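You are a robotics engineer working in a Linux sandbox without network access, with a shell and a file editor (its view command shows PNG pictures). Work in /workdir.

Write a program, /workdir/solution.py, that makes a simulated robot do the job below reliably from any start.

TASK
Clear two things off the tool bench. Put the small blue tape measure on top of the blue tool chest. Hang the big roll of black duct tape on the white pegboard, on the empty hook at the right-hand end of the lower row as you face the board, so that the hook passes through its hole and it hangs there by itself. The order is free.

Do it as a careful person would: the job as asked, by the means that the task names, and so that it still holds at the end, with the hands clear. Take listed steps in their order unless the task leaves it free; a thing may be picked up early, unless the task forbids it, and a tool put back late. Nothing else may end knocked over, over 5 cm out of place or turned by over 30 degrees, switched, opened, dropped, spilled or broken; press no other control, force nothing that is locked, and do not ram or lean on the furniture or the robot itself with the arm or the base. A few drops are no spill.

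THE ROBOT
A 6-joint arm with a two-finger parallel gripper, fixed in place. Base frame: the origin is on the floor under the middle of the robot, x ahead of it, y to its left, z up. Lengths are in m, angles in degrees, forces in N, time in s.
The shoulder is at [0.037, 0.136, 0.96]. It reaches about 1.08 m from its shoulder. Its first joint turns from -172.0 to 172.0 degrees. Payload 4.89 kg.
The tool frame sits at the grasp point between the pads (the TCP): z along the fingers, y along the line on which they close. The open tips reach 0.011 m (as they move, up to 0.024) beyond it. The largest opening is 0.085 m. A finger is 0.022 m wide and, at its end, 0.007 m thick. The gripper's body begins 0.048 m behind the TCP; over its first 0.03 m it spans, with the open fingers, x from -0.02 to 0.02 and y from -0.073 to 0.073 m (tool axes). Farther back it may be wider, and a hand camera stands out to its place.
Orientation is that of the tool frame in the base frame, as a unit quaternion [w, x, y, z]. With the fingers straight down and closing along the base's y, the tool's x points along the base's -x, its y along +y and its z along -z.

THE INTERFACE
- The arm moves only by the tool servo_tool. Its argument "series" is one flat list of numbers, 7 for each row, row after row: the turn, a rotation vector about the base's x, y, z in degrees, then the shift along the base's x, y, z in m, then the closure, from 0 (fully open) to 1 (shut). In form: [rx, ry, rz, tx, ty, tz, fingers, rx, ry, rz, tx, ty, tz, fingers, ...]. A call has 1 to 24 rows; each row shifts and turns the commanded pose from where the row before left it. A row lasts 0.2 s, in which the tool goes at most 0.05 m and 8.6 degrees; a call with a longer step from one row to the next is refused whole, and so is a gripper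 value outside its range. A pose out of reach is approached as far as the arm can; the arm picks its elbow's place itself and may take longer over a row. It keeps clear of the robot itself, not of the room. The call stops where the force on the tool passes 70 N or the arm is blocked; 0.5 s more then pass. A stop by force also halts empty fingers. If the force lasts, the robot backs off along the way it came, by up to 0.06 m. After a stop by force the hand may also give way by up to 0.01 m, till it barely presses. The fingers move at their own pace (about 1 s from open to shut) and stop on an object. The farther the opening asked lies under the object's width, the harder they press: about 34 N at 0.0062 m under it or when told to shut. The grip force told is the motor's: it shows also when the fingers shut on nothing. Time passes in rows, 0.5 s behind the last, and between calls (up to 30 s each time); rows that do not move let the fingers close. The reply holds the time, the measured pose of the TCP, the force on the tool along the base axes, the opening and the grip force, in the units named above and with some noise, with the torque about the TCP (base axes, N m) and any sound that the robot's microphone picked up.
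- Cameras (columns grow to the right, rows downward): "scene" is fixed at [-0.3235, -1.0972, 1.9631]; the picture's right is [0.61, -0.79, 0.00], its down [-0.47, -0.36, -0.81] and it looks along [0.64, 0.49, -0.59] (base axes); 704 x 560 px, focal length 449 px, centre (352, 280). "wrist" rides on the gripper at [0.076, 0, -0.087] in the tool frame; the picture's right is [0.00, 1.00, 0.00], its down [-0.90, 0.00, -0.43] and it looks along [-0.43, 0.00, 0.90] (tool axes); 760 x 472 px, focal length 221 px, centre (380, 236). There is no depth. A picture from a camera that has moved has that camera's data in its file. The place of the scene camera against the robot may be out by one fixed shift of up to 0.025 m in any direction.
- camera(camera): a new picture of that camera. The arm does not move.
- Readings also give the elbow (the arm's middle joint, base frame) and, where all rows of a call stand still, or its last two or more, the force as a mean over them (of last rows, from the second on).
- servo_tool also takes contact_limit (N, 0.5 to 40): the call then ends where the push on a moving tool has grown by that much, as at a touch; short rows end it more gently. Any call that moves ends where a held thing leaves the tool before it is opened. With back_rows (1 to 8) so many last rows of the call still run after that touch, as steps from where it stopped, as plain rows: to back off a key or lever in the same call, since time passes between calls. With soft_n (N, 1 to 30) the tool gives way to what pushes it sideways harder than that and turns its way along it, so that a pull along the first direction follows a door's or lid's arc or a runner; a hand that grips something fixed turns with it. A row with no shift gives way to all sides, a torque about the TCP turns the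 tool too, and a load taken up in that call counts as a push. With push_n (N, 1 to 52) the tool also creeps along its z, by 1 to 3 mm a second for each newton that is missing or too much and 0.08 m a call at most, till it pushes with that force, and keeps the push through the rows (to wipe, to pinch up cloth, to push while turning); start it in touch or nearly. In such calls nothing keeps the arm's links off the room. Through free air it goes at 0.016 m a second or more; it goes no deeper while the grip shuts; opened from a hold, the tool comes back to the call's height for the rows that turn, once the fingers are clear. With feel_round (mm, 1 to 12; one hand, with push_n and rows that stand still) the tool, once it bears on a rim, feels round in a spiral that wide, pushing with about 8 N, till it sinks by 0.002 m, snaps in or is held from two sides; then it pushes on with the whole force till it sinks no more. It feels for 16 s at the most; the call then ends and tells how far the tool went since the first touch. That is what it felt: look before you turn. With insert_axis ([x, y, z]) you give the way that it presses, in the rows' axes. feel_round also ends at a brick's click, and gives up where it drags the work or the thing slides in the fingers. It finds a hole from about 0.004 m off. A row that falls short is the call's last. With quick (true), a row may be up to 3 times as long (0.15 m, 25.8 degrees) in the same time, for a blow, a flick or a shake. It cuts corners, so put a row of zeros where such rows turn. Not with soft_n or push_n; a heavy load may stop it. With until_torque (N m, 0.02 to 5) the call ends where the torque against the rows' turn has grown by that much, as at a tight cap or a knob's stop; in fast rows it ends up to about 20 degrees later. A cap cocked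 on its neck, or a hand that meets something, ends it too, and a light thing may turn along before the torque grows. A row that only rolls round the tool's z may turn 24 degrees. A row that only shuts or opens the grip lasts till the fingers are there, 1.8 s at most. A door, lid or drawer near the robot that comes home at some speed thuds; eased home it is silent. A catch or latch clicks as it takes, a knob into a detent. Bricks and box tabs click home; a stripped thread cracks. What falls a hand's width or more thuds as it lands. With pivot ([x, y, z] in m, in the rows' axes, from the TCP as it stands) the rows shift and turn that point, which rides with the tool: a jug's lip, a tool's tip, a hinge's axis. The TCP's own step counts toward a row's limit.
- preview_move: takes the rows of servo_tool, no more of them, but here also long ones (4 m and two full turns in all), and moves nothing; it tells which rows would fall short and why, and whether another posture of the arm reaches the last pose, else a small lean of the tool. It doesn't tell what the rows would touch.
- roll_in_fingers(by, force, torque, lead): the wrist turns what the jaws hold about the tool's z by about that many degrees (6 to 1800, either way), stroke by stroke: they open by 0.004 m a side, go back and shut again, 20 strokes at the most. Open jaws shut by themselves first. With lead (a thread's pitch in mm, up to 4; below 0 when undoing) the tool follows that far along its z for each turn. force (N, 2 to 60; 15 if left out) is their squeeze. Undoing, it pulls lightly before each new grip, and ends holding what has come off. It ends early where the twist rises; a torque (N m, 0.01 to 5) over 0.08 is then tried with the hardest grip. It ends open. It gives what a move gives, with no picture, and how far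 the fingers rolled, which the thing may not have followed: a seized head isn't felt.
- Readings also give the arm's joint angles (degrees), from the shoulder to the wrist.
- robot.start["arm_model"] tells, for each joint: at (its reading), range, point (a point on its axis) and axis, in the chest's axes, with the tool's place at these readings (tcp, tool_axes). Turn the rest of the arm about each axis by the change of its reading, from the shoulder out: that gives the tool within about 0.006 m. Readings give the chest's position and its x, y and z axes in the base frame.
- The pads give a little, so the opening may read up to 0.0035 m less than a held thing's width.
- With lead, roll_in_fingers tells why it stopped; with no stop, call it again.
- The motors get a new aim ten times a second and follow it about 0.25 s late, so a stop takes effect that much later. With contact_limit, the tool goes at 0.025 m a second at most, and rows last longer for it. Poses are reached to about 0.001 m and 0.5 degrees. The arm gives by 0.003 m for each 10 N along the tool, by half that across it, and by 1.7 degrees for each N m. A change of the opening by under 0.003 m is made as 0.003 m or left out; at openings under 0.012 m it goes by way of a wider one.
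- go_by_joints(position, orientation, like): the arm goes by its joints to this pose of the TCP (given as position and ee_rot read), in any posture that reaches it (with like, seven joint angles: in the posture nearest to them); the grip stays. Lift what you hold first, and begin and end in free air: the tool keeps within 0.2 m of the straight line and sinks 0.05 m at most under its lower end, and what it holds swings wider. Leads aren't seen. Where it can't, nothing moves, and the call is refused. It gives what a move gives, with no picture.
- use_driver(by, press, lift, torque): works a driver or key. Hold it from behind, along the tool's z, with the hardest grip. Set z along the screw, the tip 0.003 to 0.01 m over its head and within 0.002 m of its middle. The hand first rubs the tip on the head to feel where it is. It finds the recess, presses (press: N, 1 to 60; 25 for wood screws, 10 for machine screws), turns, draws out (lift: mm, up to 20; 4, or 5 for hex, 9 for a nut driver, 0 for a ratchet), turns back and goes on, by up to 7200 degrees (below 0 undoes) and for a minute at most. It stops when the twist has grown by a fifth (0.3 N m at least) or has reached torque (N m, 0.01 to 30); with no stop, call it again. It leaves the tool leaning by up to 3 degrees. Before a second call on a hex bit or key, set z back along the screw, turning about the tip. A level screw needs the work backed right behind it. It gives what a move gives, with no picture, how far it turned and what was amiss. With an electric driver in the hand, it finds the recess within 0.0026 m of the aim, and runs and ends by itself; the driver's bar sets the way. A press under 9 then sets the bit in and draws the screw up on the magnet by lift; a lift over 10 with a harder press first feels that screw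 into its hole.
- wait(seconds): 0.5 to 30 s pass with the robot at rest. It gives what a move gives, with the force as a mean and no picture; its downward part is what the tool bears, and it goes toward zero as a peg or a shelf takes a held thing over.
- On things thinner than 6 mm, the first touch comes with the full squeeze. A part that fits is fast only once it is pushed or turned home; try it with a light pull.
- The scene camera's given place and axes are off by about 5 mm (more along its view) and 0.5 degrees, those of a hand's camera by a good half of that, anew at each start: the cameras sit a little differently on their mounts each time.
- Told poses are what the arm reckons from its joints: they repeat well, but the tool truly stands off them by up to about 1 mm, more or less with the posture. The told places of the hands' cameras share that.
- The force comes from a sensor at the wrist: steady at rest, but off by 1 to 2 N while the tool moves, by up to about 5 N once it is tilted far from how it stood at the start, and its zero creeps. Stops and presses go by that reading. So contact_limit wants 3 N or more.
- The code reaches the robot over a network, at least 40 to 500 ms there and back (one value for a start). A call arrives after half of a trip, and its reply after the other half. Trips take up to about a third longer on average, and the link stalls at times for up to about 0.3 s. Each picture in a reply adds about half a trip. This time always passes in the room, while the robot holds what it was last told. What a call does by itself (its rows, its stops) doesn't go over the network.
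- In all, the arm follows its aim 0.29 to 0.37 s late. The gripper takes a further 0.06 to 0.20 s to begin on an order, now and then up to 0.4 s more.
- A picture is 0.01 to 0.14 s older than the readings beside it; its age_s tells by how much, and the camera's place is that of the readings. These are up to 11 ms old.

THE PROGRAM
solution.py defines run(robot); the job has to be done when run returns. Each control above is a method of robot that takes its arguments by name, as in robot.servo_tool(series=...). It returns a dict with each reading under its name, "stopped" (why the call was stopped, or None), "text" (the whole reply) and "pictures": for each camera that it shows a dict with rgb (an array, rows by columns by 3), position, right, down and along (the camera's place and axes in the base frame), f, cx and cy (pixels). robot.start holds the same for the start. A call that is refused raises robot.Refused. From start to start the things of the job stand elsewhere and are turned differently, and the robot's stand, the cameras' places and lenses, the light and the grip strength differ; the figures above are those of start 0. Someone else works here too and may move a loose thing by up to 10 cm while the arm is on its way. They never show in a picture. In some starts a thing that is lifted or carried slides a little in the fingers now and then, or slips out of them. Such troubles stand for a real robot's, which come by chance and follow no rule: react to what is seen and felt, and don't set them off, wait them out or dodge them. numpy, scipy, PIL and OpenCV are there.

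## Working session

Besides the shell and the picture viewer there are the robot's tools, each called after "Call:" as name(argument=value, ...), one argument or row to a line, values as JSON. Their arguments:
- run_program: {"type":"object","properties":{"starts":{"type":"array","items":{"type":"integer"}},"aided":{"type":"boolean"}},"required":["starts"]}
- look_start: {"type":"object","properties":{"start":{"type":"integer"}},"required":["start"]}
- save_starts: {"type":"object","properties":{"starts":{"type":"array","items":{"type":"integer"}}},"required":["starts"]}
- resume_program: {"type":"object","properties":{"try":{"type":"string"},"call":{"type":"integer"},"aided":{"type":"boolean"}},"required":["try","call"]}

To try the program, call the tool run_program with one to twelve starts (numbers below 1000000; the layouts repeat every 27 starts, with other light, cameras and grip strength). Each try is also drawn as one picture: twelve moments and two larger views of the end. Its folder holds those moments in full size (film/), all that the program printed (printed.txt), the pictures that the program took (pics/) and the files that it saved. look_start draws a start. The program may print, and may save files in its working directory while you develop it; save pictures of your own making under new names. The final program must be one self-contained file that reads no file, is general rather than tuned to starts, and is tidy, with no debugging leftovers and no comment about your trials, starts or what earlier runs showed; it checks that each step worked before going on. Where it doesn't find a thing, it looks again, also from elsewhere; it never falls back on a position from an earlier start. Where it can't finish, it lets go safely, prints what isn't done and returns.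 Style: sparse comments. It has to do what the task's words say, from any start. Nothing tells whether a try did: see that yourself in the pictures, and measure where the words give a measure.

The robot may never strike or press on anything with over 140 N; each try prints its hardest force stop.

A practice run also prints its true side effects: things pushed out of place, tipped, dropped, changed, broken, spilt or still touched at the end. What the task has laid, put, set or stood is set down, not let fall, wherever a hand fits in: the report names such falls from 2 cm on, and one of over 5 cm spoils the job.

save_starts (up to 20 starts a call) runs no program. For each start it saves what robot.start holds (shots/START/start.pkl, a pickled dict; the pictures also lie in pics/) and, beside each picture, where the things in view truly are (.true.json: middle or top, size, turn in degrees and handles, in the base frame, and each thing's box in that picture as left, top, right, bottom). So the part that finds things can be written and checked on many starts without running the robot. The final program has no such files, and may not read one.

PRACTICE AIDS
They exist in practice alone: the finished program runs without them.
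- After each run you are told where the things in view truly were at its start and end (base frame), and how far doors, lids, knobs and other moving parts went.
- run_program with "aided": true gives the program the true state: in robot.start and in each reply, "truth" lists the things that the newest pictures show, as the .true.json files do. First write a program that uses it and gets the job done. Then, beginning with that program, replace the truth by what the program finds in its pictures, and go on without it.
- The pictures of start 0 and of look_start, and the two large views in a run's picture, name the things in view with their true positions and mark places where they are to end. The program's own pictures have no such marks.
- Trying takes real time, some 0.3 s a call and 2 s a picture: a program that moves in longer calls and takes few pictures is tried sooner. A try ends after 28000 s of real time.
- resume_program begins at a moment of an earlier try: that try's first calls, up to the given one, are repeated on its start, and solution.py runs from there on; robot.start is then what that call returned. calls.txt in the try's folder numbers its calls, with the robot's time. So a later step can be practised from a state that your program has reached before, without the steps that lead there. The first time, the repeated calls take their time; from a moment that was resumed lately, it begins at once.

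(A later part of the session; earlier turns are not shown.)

View /workdir/viz/a.png

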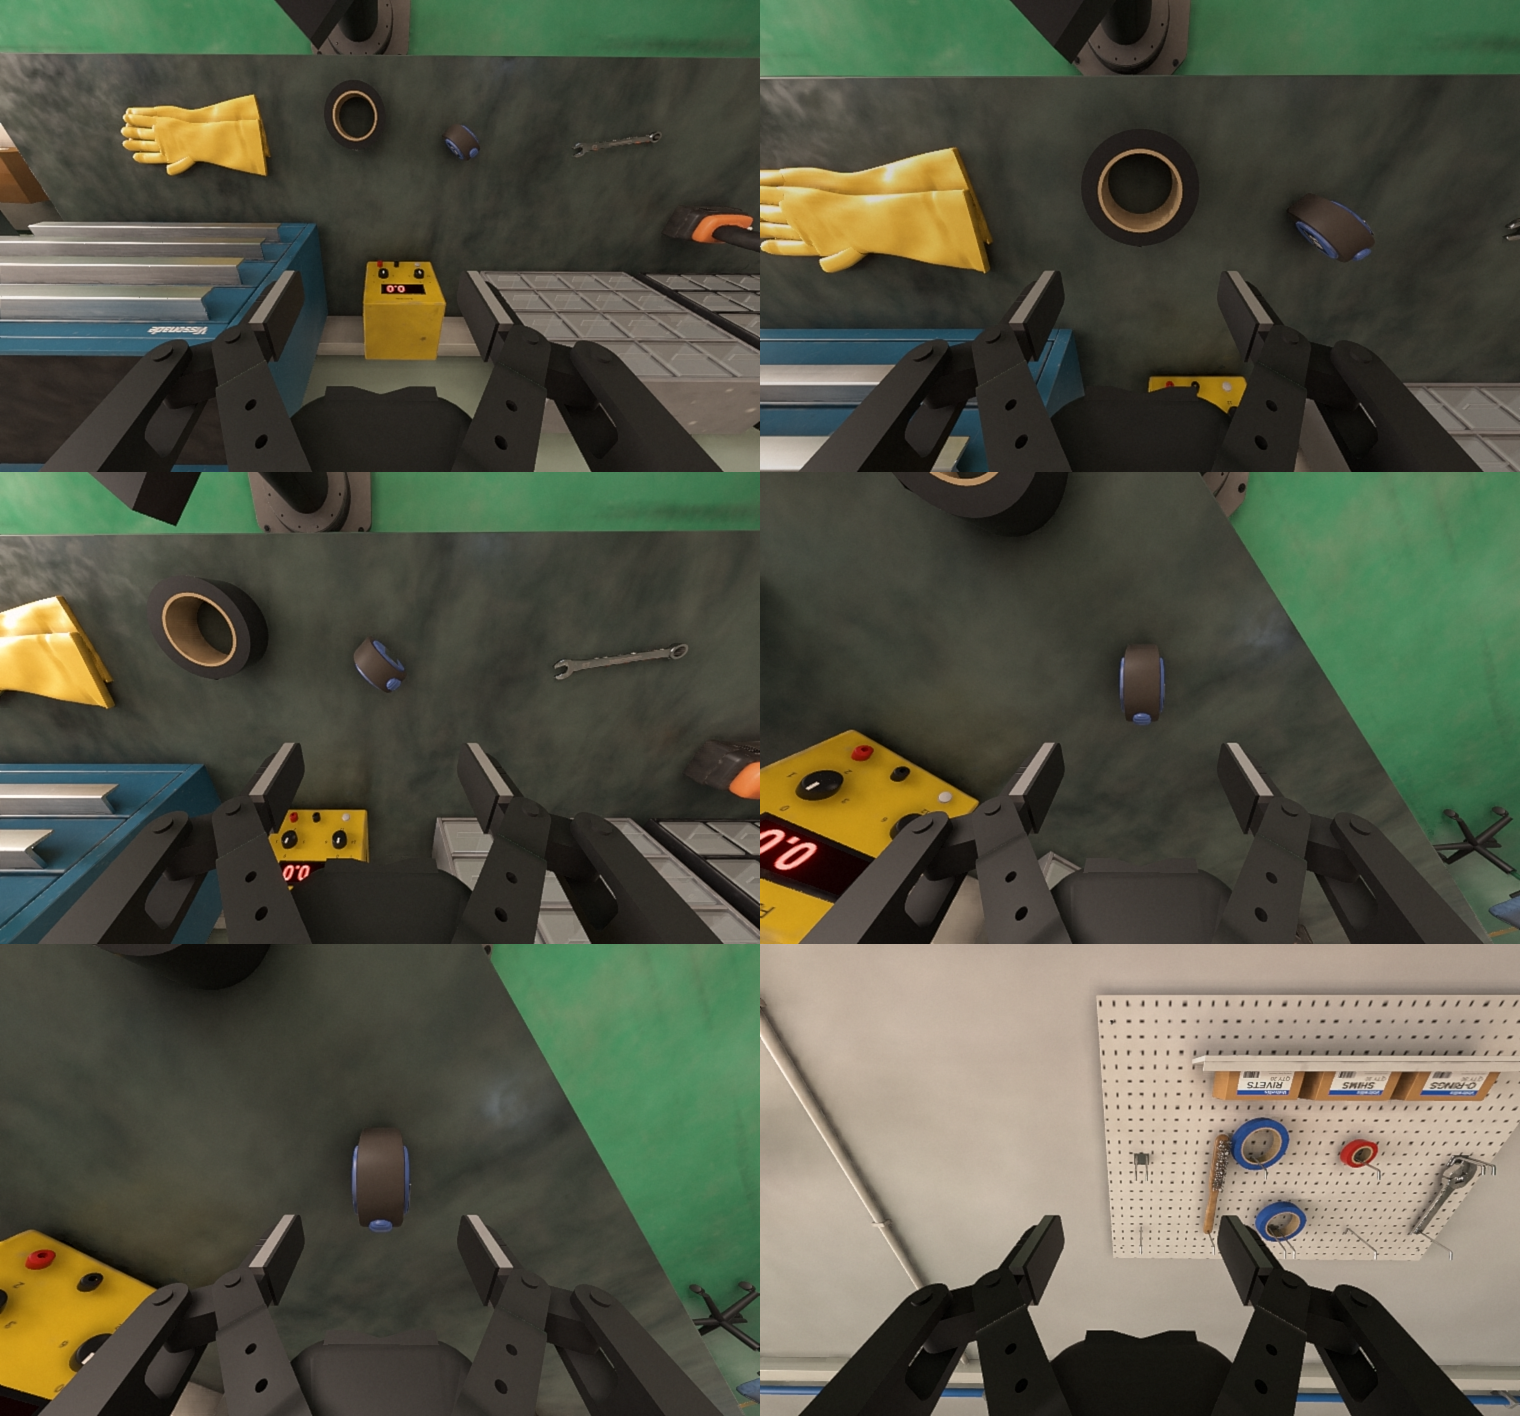

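View /workdir/viz/b.png

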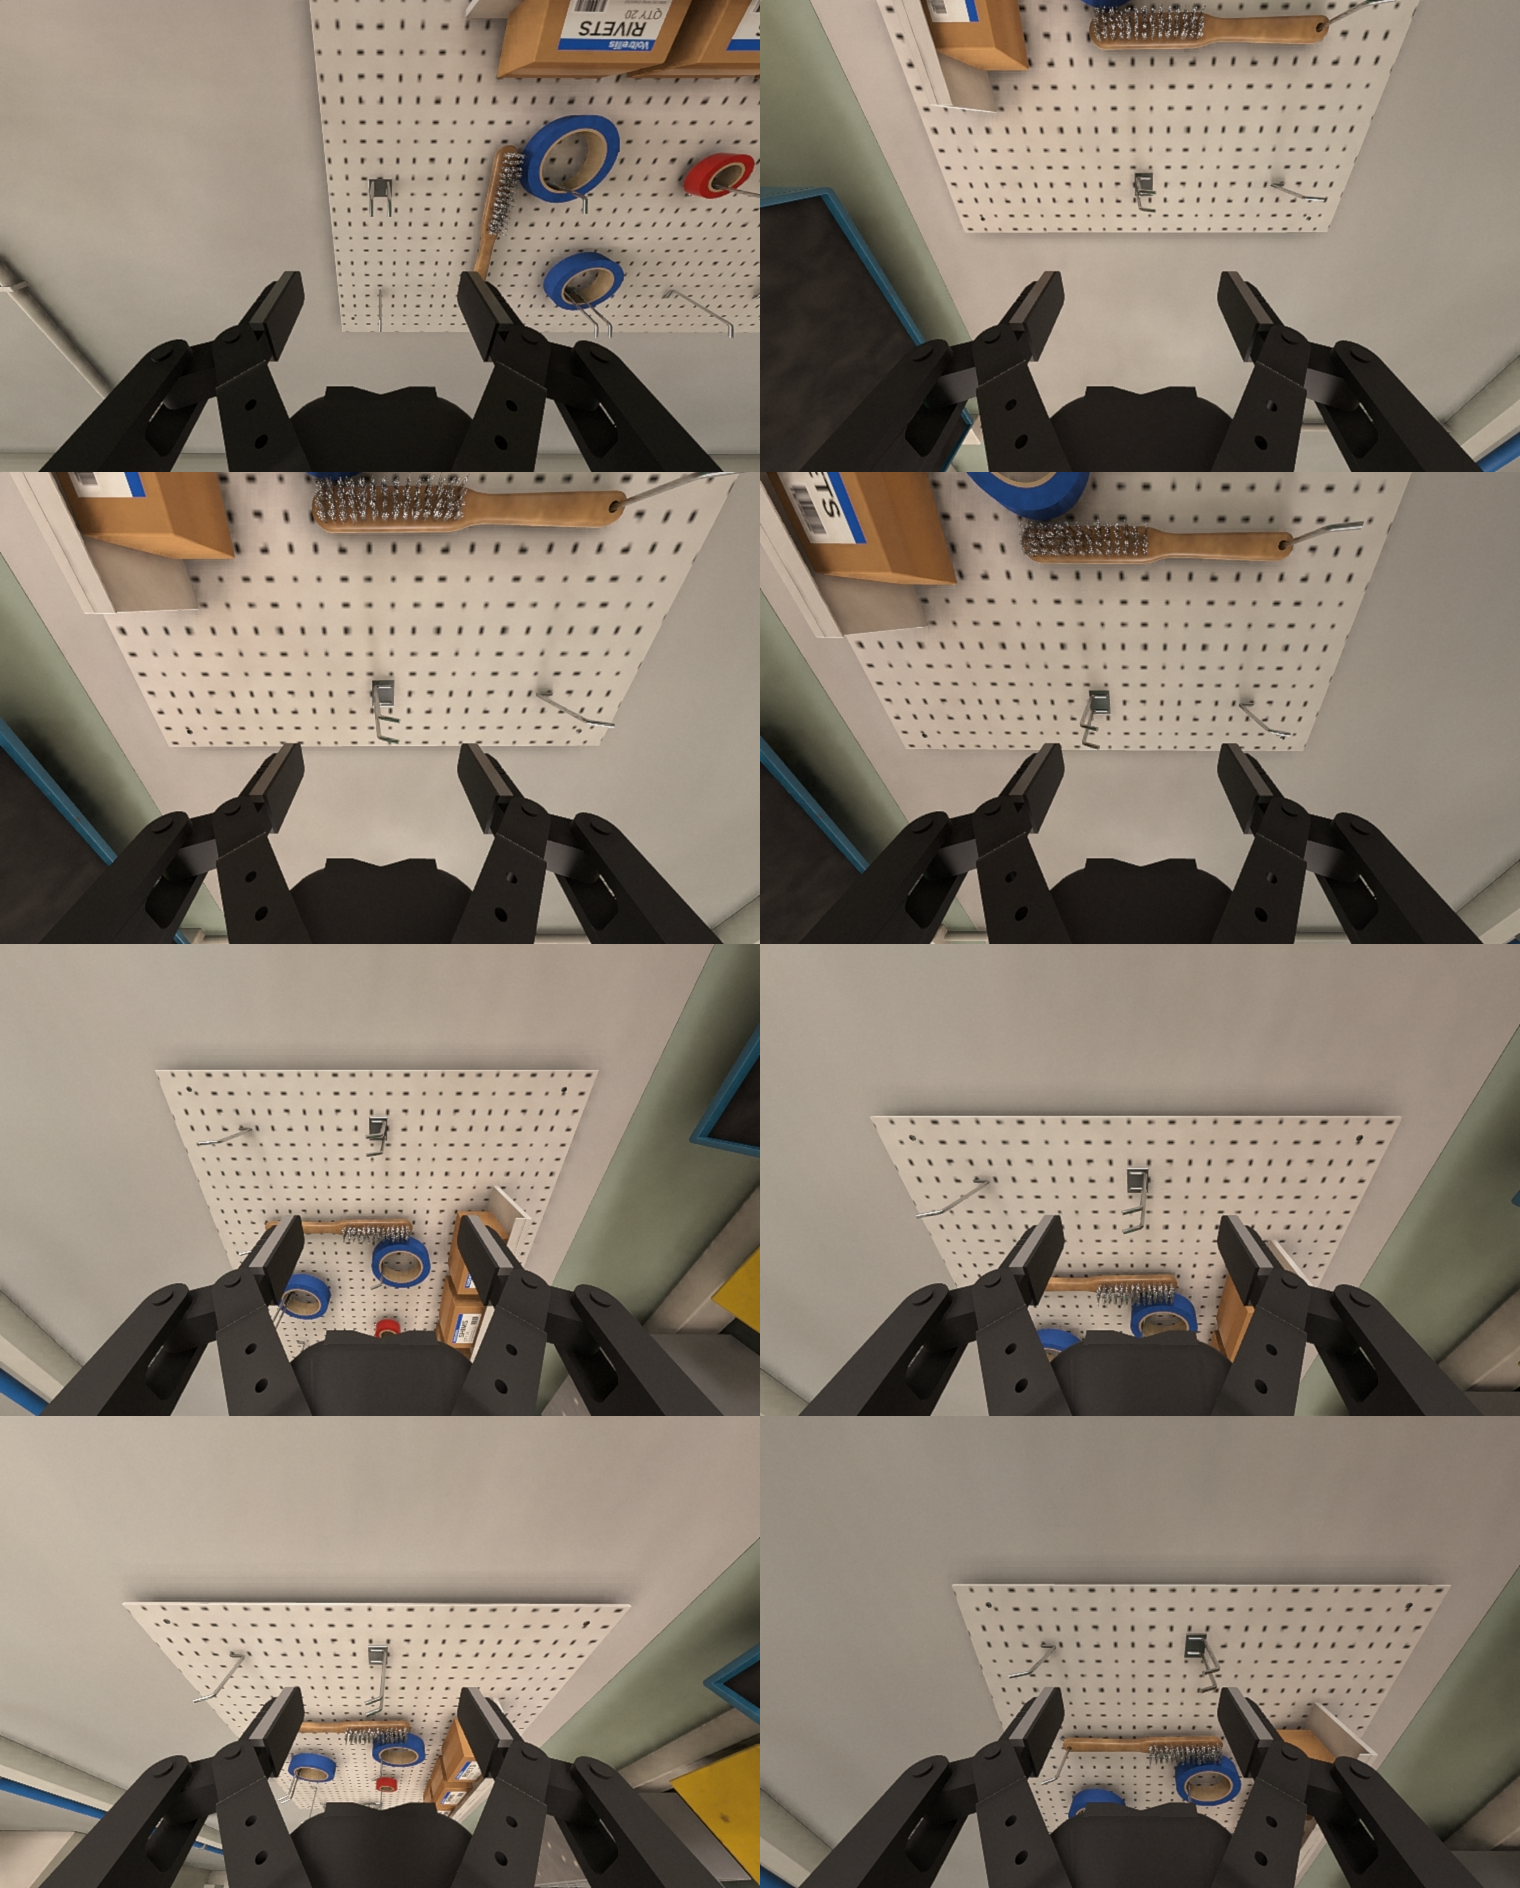

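```bash
cd /workdir; cat > dev/util.py <<'E'
import pickle,cv2,numpy as np
def proj(c,P):
    d=np.asarray(P,float)-c['position']; z=d@c['along']
    return np.stack([c['cx']+c['f']*(d@c['right'])/z,c['cy']+c['f']*(d@c['down'])/z],-1)
def ray(c,uv):
    uv=np.asarray(uv,float)
    d=c['along']+((uv[...,:1]-c['cx'])*c['right']+(uv[...,1:]-c['cy'])*c['down'])/c['f']
    return d/np.linalg.norm(d,axis=-1,keepdims=True)
def tri(obs):
    A=np.zeros((3,3));b=np.zeros(3)
    for c,uv in obs:
        d=ray(c,uv);M=np.eye(3)-np.outer(d,d);A+=M;b+=M@c['position']
    p=np.linalg.solve(A,b)
    return p,[np.round(proj(c,p)-uv,1) for c,uv in obs]
def crop(c,uv,w,s,grid=True):
    x0,y0=int(uv[0])-w,int(uv[1])-w
    im=cv2.copyMakeBorder(c['rgb'][...,::-1],w,w,w,w,0)[y0+w:y0+3*w,x0+w:x0+3*w]
    im=cv2.resize(im,None,fx=s,fy=s,interpolation=cv2.INTER_CUBIC)
    if grid:
        for x in range((x0//10+1)*10,x0+2*w,10):
            X=int((x-x0+.5)*s); cv2.line(im,(X,0),(X,8),(0,0,255));cv2.putText(im,str(x),(X-12,20),0,.35,(0,0,255))
        for y in range((y0//10+1)*10,y0+2*w,10):
            Y=int((y-y0+.5)*s); cv2.line(im,(0,Y),(8,Y),(0,0,255));cv2.putText(im,str(y),(10,Y+4),0,.35,(0,0,255))
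    return im
def mont(ims,k,f):
    ims=list(ims)
    while len(ims)%k: ims.append(np.zeros_like(ims[0]))
    cv2.imwrite(f,np.vstack([np.hstack(ims[i:i+k]) for i in range(0,len(ims),k)]))
E
python3 - <<'E'
import sys;sys.path.insert(0,'dev')
from util import *
L={n:list(q['pictures'].values())[0] for n,q in pickle.load(open('runs/004_start0/log.pkl','rb'))}
h=np.array([0.603,-0.7,1.603])
ims=[]
for k in ['h1','h3','h4','h6','h7','h8']:
    uv=proj(L[k],h); print(k,uv)
    ims.append(crop(L[k],uv+[0,0],45,6))
mont(ims,3,'viz/a.png')
E
```

```text
h1 [380.31368742 194.76688246]
h3 [379.489953   241.18222485]
h4 [328.08220194 249.26010525]
h6 [380.68047643 258.97491866]
h7 [380.5219568  269.19999496]
h8 [448.78280352 249.43489551]
```

View /workdir/viz/a.png

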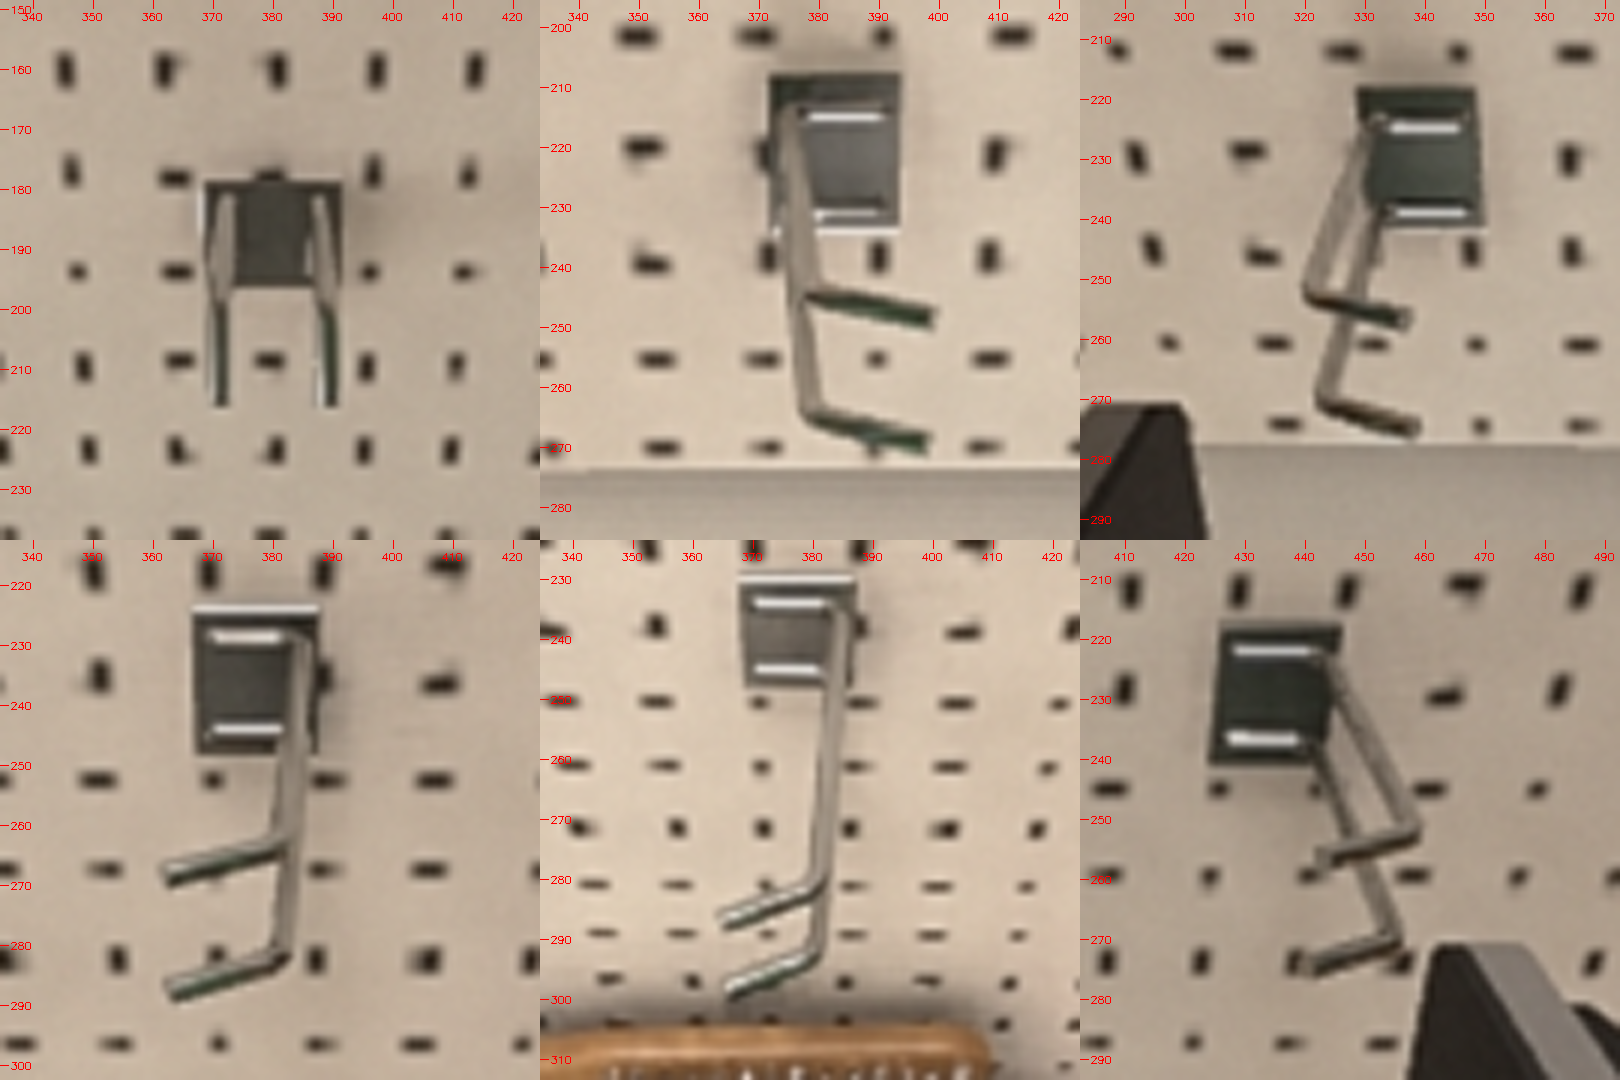

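```bash
cd /workdir; python3 - <<'E'
import sys;sys.path.insert(0,'dev')
from util import *
np.set_printoptions(precision=4,suppress=True)
L={n:list(q['pictures'].values())[0] for n,q in pickle.load(open('runs/004_start0/log.pkl','rb'))}
n=np.array([1,-1,0])/2**.5;l=np.array([1,1,0])/2**.5;B=np.array([n,l,[0,0,1]])
print('hook',B@[0.603,-0.7,1.603])
P={
'left tip':dict(h1=(389.5,216),h3=(398.5,248.5),h4=(336.5,257),h6=(363,287.5),h7=(366,298.5),h8=(441,274.5)),
'right tip':dict(h1=(371,216),h3=(397.5,269.5),h4=(338,275),h6=(362.5,268.5),h7=(365,287),h8=(443,256.5)),
'left bend':dict(h1=(389,199),h3=(378,244.5),h4=(321,252),h6=(381.5,282.5),h7=(380.5,292.5),h8=(455,270.5)),
'right bend':dict(h1=(371,199),h3=(378.5,264.5),h4=(323,270.5),h6=(383,263.5),h7=(381,281),h8=(458,252.5)),
'left root':dict(h1=(387.7,182),h3=(375.5,214),h4=(331.5,224),h8=(441,237)),
'right root':dict(h1=(372.3,182),h6=(384.5,229),h7=(384.5,234.5),h8=(443.5,222.5)),
'plate LB':dict(h1=(391.5,178.7),h3=(371.6,207.7),h4=(328.7,218),h6=(387.3,248.3)),
'plate LT':dict(h1=(391.5,196),h3=(393.7,207.7),h4=(348.5,218),h6=(367,248.3),h8=(424,241)),
'plate RT':dict(h1=(368,196),h3=(393.5,234.5),h4=(350,242),h6=(366.5,223.5),h8=(426,217)),
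'plate RB':dict(h1=(368,178.7),h3=(372,234.5),h6=(387.6,223.5),h8=(446,217)),
'board RB':dict(h2=(967-760,233),h3=(172,746-472),h5=(598,1070-944),h6=(1400-760,1117-944)),
'board RT':dict(h1=(341,331),h2=(1327-760,232),h3=(601,746-472),h5=(156,1070-944),h6=(871-760,1117-944)),
}
for k,o in P.items():
    p,e=tri([(L[a],np.array(b)) for a,b in o.items()]);print(k,B@p,np.abs(e).max())
# rectified board
c=L['h5']
for k in ['h0','h2','h5']:
    c=L[k]
    ll,zz=np.meshgrid(0.45-np.arange(800)*.001,2.0-np.arange(750)*.001)
    X=0.996*n+ll[...,None]*l+zz[...,None]*np.array([0,0,1])
    uv=proj(c,X).astype(np.float32)
    cv2.imwrite(f'viz/r_{k}.png',cv2.remap(c['rgb'][...,::-1].copy(),uv[...,0],uv[...,1],cv2.INTER_CUBIC))
mont([cv2.imread(f'viz/r_{k}.png') for k in ['h0','h2']],2,'viz/a.png')
E
```

```text
hook [ 0.9214 -0.0686  1.603 ]
left tip [ 0.886  -0.058   1.6198] 0.4
right tip [ 0.8862 -0.0801  1.6198] 0.4
left bend [ 0.8945 -0.0578  1.6021] 0.8
right bend [ 0.8947 -0.08    1.6017] 0.9
left root [ 0.975  -0.058   1.5978] 0.6
right root [ 0.9743 -0.0807  1.5975] 0.3
plate LB [ 0.9782 -0.0509  1.5936] 0.3
plate LT [ 0.9779 -0.0508  1.6208] 0.5
plate RT [ 0.9778 -0.0875  1.6209] 0.5
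plate RB [ 0.9779 -0.0873  1.5935] 0.3
board RB [ 0.9783 -0.1499  1.3027] 2.5
board RT [ 0.9771 -0.1516  1.9175] 3.6
```

View /workdir/viz/a.png

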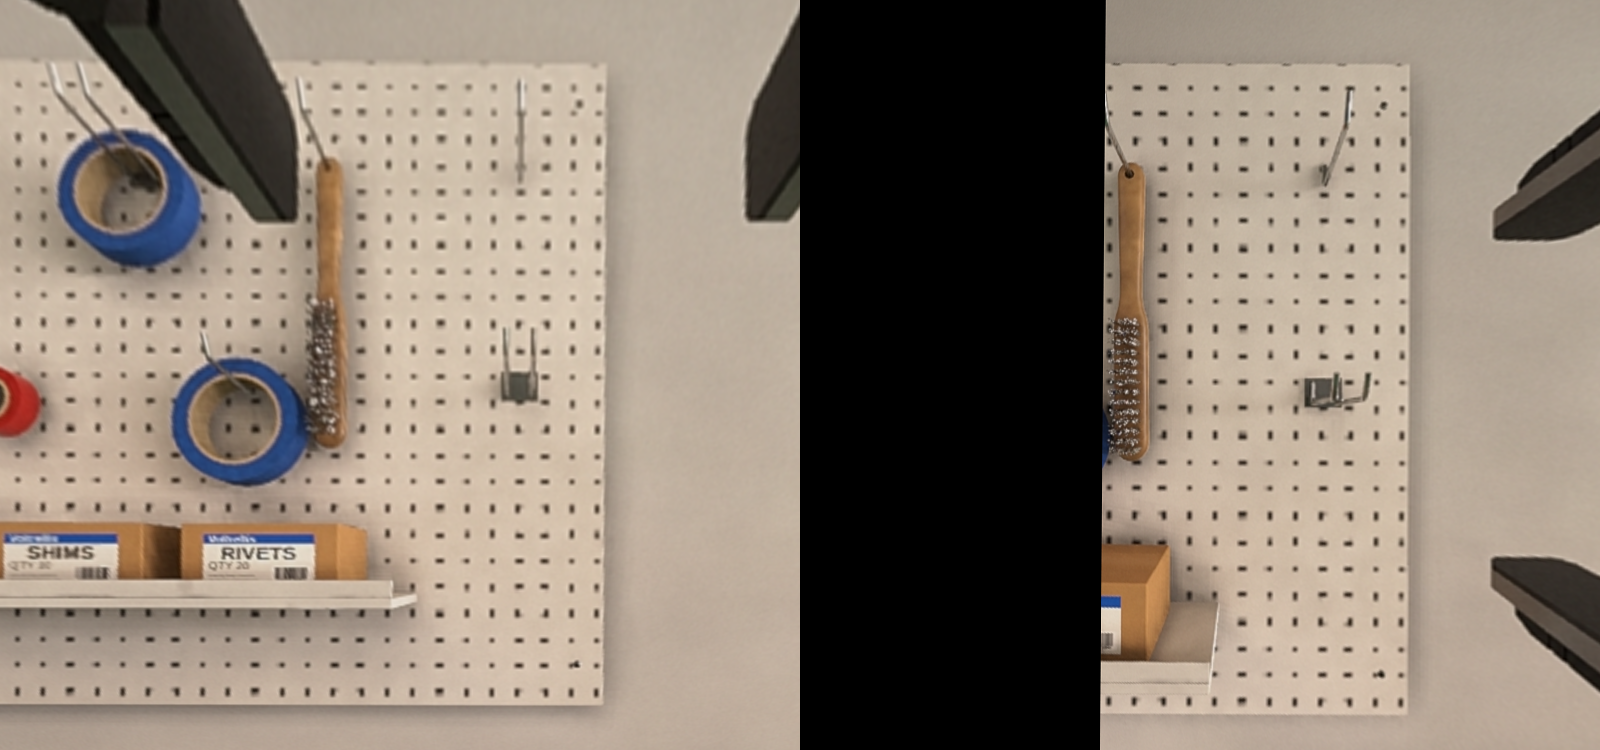

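View /workdir/runs/004_start0/film.png

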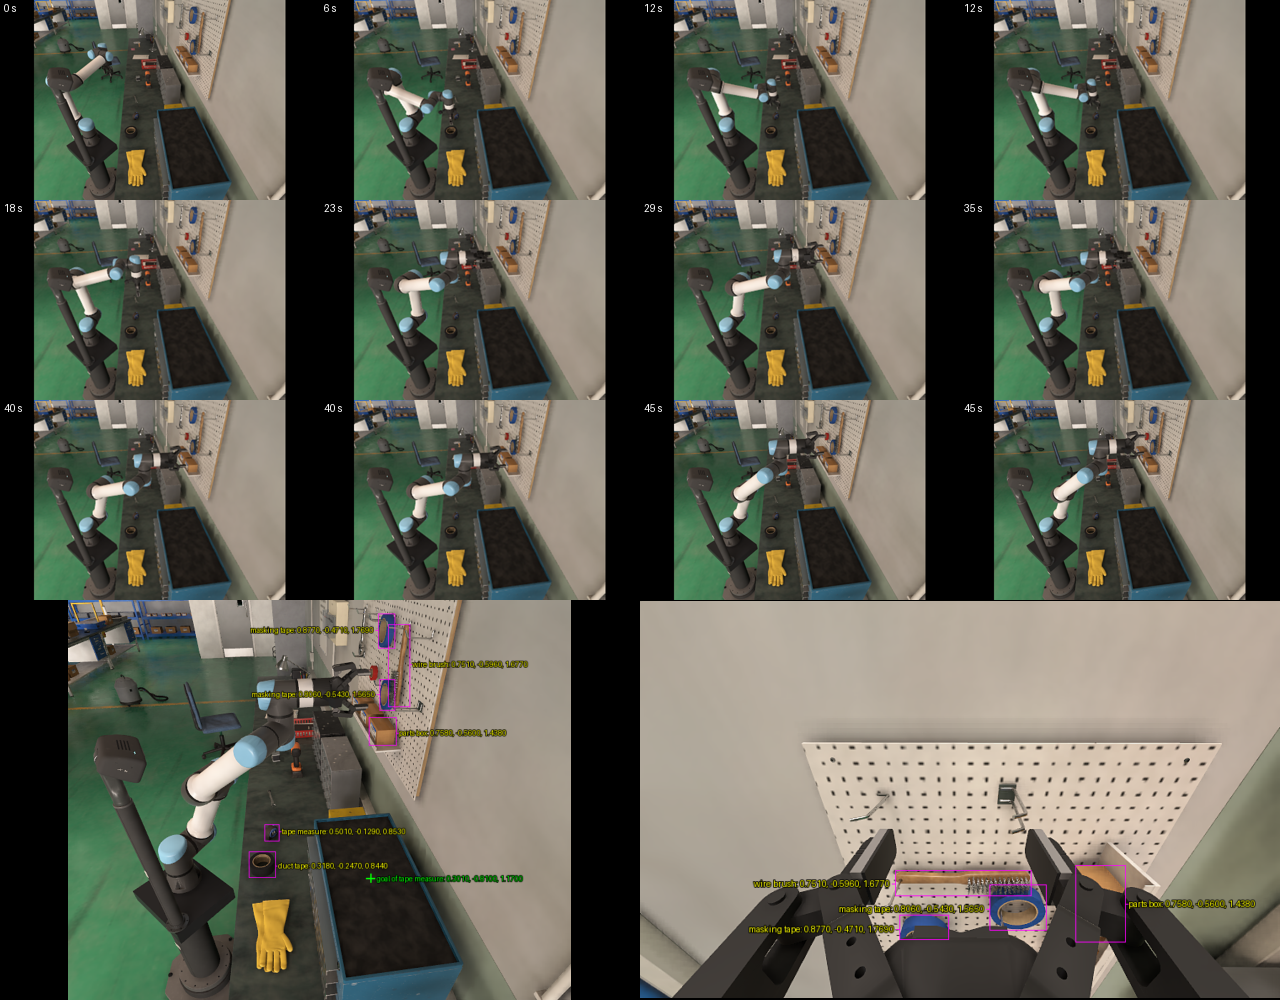

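```bash
cd /workdir; cat > solution.py <<'E'
import pickle
import numpy as np
from scipy.spatial.transform import Rotation as Rot

UP=np.array([0,0,1.])
def unit(v): return v/np.linalg.norm(v)
def frame(z,x):
    z=unit(z); x=unit(x-z*(x@z))
    return np.column_stack([x,np.cross(z,x),z])
def heading(a): return np.array([np.cos(a),np.sin(a),0])

class Arm:
    def __init__(s,robot):
        s.robot=robot; s.closure=0.; s.take(robot.start); s.log=[]; s.truth={t['name']:t for t in robot.start['truth']}
    def take(s,r):
        q=r['ee_rot']; s.r=r
        s.p=np.array(r['position'],float); s.R=Rot.from_quat([q[1],q[2],q[3],q[0]]).as_matrix()
    def call(s,rows,**kw):
        r=s.robot.servo_tool(series=[float(v) for row in rows for v in row],**kw); s.take(r)
        print(r['time_s'],r['position'],'F',r['contact_force'],r['ft_torque'],'gap',r['finger_gap'],r['grip_force'],r['joint angles'],r['stopped'],[ (k,v) for k,v in r.items() if k not in('text','truth','pictures','time_s','position','ee_rot','contact_force','ft_torque','finger_gap','grip_force','joint angles','stopped','elbow','chest position','chest axes') and not k.startswith('joints allow')])
        return r['stopped']
    def move(s,p,R=None,step=0.04,**kw):
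        R=s.R if R is None else R
        rv=Rot.from_matrix(R@s.R.T).as_rotvec(degrees=True); d=p-s.p
        k=int(max(np.ceil(np.linalg.norm(d)/step),np.ceil(np.linalg.norm(rv)/(step*170)),1))
        w=np.array([.35,.7]+[1]*(k-2)+[.7,.35]) if k>2 else np.ones(k); w/=w.sum()
        rows=[[*(rv*a),*(d*a),s.closure] for a in w]
        for i in range(0,len(rows),24):
            st=s.call(rows[i:i+24],**kw)
            if st: return st
    def grip(s,c):
        s.closure=c; s.call([[0,0,0,0,0,0,c]]*2)
    def shot(s,name,cam='wrist'):
        q=s.robot.camera(camera=cam); s.truth.update({t['name']:t for t in q['truth']})
        s.log.append((name,q['pictures'][cam],dict(s.truth),s.p,s.R,s.r['finger_gap']))
        print('shot',name,[(k,s.truth[k]['centre'],s.truth[k]['yaw'],s.truth[k]['tilt']) for k in('duct tape','tape measure') if k in s.truth])

def run(robot):
    a=Arm(robot)
    try: job(a,robot)
    finally: pickle.dump(a.log,open('log.pkl','wb'))

def job(a,robot):
    T=a.truth
    ch=T['tool chest top']; n=heading(np.radians(ch['yaw']+90)); l=np.cross(UP,n); C=np.array(ch['top'])
    plate=np.array(T['bottom right pegboard hook']['top'])+0.0566*n+0.004*UP
    down=frame(-UP,-n)
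    wall=C@n+0.19
    a.move(0.5*n+0.1*l+1.25*UP,down); a.shot('over')
    face=frame(n*np.cos(.44)-UP*np.sin(.44),-UP)
    a.move((wall-.36)*n+0.1*l+1.55*UP,face); a.shot('far0')
    a.move((wall-.36)*n-0.06*l+1.55*UP,face); a.shot('far1')
    a.move(plate-.18*n-.05*l+.07*UP,face); a.shot('near0')
    a.move(plate-.18*n+.06*l+.07*UP,face); a.shot('near1')
    a.move(plate-.18*n+.16*UP,face); a.shot('near2')
    a.move(0.5*n+0.1*l+1.25*UP,down); a.shot('over2')
    R=frame(-UP,-l)
    for h in(.14,.07):
        c=np.array(T['duct tape']['centre']); a.closure=.4
        a.move(c-0.0478*n+h*UP,R); a.shot('roll%d'%(h*100))
    c=np.array(T['duct tape']['centre'])
    g=c-0.0478*n+0.008*UP
    print(robot.preview_move(series=[0,0,0,0,0,-.05,0,0,0,0,1,0,0,0]))
    a.move(g+.06*UP,R)
    a.move(g,R,contact_limit=8); a.shot('rollat')
    a.grip(1); a.shot('rollgrip')
    a.move(g+.15*UP,R); a.shot('rolllift')
    H=frame(n,-l)
    a.move(0.55*n+0.05*l+1.25*UP,R)
    mid=plate-0.045*n-0.002*UP
    tcp=mid-0.0478*UP-0.008*n
    a.move(tcp-.12*n,H); a.shot('rollfront')
    a.move(tcp,H,contact_limit=6); a.shot('rollin')
    a.move(tcp-.05*UP,H,contact_limit=4); a.shot('rollon')
    a.grip(.55); a.shot('rollopen')
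    a.move(a.p-.12*n,H,step=.015); a.shot('hung'); 
    a.grip(0);a.shot('hung2')
    a.move(0.55*n+0.05*l+1.25*UP,down); a.shot('over3')
    for h in(.16,.08):
        t=T['tape measure']; c=np.array(t['centre']); e=heading(np.radians(t['yaw'])); e*=-np.sign(e@n+0.2*(e@-l))
        tilt=np.radians(20 if np.hypot(*c[:2])>.45 else 0)
        R=frame(-UP*np.cos(tilt)-e*np.sin(tilt),e)
        if h>.1:
            a.move(c+h*UP,down); a.shot('tmA')
        a.move(c-h*R[:,2],R); a.shot('tm%d'%(h*100))
    c=np.array(T['tape measure']['centre'])+.005*UP
    a.move(c-.06*R[:,2],R)
    a.move(c,R,contact_limit=8); a.shot('tmat')
    a.grip(1); a.shot('tmgrip')
    a.move(c+.1*UP,R); a.shot('tmlift')
    spot=C-0.05*n+0.18*l if tilt else C-.08*n+.22*l
    e=-unit(np.array([spot[0]-.06,spot[1],0]))
    R=frame(-UP*np.cos(tilt)-e*np.sin(tilt),e)
    a.move(0.5*n+0.05*l+1.28*UP,R)
    a.move(spot+.075*UP,R); a.shot('tmabove')
    a.move(spot+.02*UP,R,contact_limit=4); a.shot('tmon')
    a.grip(0); 
    a.move(a.p-.08*R[:,2],R); a.shot('tmleft'); a.shot('end','scene')
E
```

```text
(no output)
```

Call:
run_program(
  starts=[0],
  aided=true,
)

```text
start 0: the program ran to its end; ended at 98 s after 63 calls; force stops 1, the hardest at 83 N; side effects: none; picture: runs/005_start0/film.png
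truly, at the start (base frame, m): tape measure middle [0.501, -0.129, 0.853], turned 1.0 degrees; tool chest top top [0.301, -0.81, 1.17], turned -135.0 degrees; duct tape middle [0.318, -0.247, 0.844], turned 45.0 degrees; bottom right pegboard hook top [0.603, -0.7, 1.603], turned -135.0 degrees
truly, at the end (base frame, m): tape measure middle [0.491, -0.154, 0.853], turned -6.0 degrees; tool chest top top [0.301, -0.81, 1.17], turned -135.0 degrees; duct tape middle [0.352, -0.281, 0.844], turned 44.0 degrees; bottom right pegboard hook top [0.603, -0.7, 1.603], turned -135.0 degrees; top tool chest drawer middle [0.248, -0.757, 1.1], slid to 0.0 (shut 0.0, open 0.215); parts box middle [0.758, -0.56, 1.438], turned -137.0 degrees; second tool chest drawer middle [0.248, -0.757, 1.031], slid to 0.0 (shut 0.0, open 0.215); battery charger amps knob middle [0.593, -0.441, 0.898], turned to 0.0 degrees (shut 0.0, open 270.0); battery charger volts knob middle [0.653, -0.38, 0.898], turned to 0.0 degrees (shut 0.0, open 270.0)
truly, parts that move: battery charger amps knob turns from 0 (shut) to 270 (open) degrees: 0 at the start, 0 to 0 on the way, 0 at the end; battery charger volts knob turns from 0 (shut) to 270 (open) degrees: 0 at the start, 0 to 0 on the way, 0 at the end; battery charger power button slides from 0 (shut) to 2 (open) mm: -0 at the start, -0 to -0 on the way, -0 at the end; second right seal cabinet drawer slides from 0 (shut) to 125 (open) mm: 0 at the start, 0 to 0 on the way, 0 at the end; top right seal cabinet drawer slides from 0 (shut) to 125 (open) mm: 0 at the start, 0 to 0 on the way, 0 at the end; third right seal cabinet drawer slides from 0 (shut) to 125 (open) mm: 0 at the start, 0 to 0 on the way, 0 at the end; bottom right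 seal cabinet drawer slides from 0 (shut) to 125 (open) mm: 0 at the start, 0 to 0 on the way, 0 at the end; top tool chest drawer slides from 0 (shut) to 215 (open) mm: 0 at the start, 0 to 0 on the way, 0 at the end
0.06])]
shot tmgrip [('duct tape', [0.352, -0.281, 0.844], 44.0, 0), ('tape measure', [0.501, -0.129, 0.853], 1.0, 1)]
84.8 [0.5012, -0.1285, 0.9586] F [-0.6, -0.5, -3.7] [0.06, -0.12, 0.02] gap 0.032 33.8 [-40.4, -8.6, 0.0, 132.8, 139.5, 77.0, -39.5] None []
shot tmlift [('duct tape', [0.352, -0.281, 0.844], 44.0, 0), ('tape measure', [0.501, -0.129, 0.954], 1.0, 1)]
87.2 [0.4603, -0.1981, 1.0757] F [0.1, 0.3, -0.3] [-0.07, 0.03, -0.03] gap 0.0 25.7 [-48.7, -18.9, 0.0, 122.1, 121.3, 81.5, -25.2] stopped in row 5: the held thing left the tool; the commanded pose is now the measured one [('heard', 'thud'), ('stopped in row 5', 'the held thing left the tool; the commanded pose is now the measured one')]
90.9 [0.4271, -0.4937, 1.1903] F [4.8, 2.7, 1.3] [-0.05, -0.01, 0.05] gap 0.0 24.8 [-69.5, 4.8, 0.0, 83.9, 105.2, 81.4, -18.6] stopped in row 12: the force on the tool passed its limit at 83 N (the readings are from after the stop); the commanded pose is now the measured one [('stops so far', '1, the hardest at 83 N'), ('stopped in row 12', 'the force on the tool passed its limit at 83 N (the readings are from after the stop); the commanded pose is now the measured one')]
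shot tmabove [('duct tape', [0.352, -0.281, 0.844], 44.0, 0), ('tape measure', [0.491, -0.154, 0.853], -6.0, 1)]
92.6 [0.4276, -0.494, 1.1904] F [0.2, 0.2, -0.2] [-0.05, 0.03, 0.0] gap 0.0 25.9 [-69.3, 4.8, 0.0, 84.1, 105.7, 81.6, -18.0] stopped in row 1: the force on the tool changed by as much as was asked; the commanded pose now lies on the row's line, as far along as the tool got [('stops so far', '1, the hardest at 83 N'), ('stopped in row 1', "the force on the tool changed by as much as was asked; the commanded pose now lies on the row's line, as far along as the tool got")]
shot tmon [('duct tape', [0.352, -0.281, 0.844], 44.0, 0), ('tape measure', [0.491, -0.154, 0.853], -6.0, 1)]
95.5 [0.4268, -0.4935, 1.1916] F [1.5, 1.9, 2.7] [-0.12, 0.14, -0.06] gap 0.0856 0.2 [-69.3, 4.5, 0.0, 84.3, 105.9, 81.7, -18.2] None [('mean force', [3.24, 2.97, 1.27]), ('stops so far', '1, the hardest at 83 N')]
97.4 [0.4151, -0.4695, 1.2653] F [0.3, -0.1, -0.1] [0.02, 0.06, -0.01] gap 0.0852 0.1 [-66.6, 1.5, 0.0, 77.5, 98.7, 88.8, -3.3] None [('stops so far', '1, the hardest at 83 N')]
shot tmleft [('duct tape', [0.352, -0.281, 0.844], 44.0, 0), ('tape measure', [0.491, -0.154, 0.853], -6.0, 1)]
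shot end [('duct tape', [0.352, -0.281, 0.844], 44.0, 0), ('tape measure', [0.491, -0.154, 0.853], -6.0, 1)]
```

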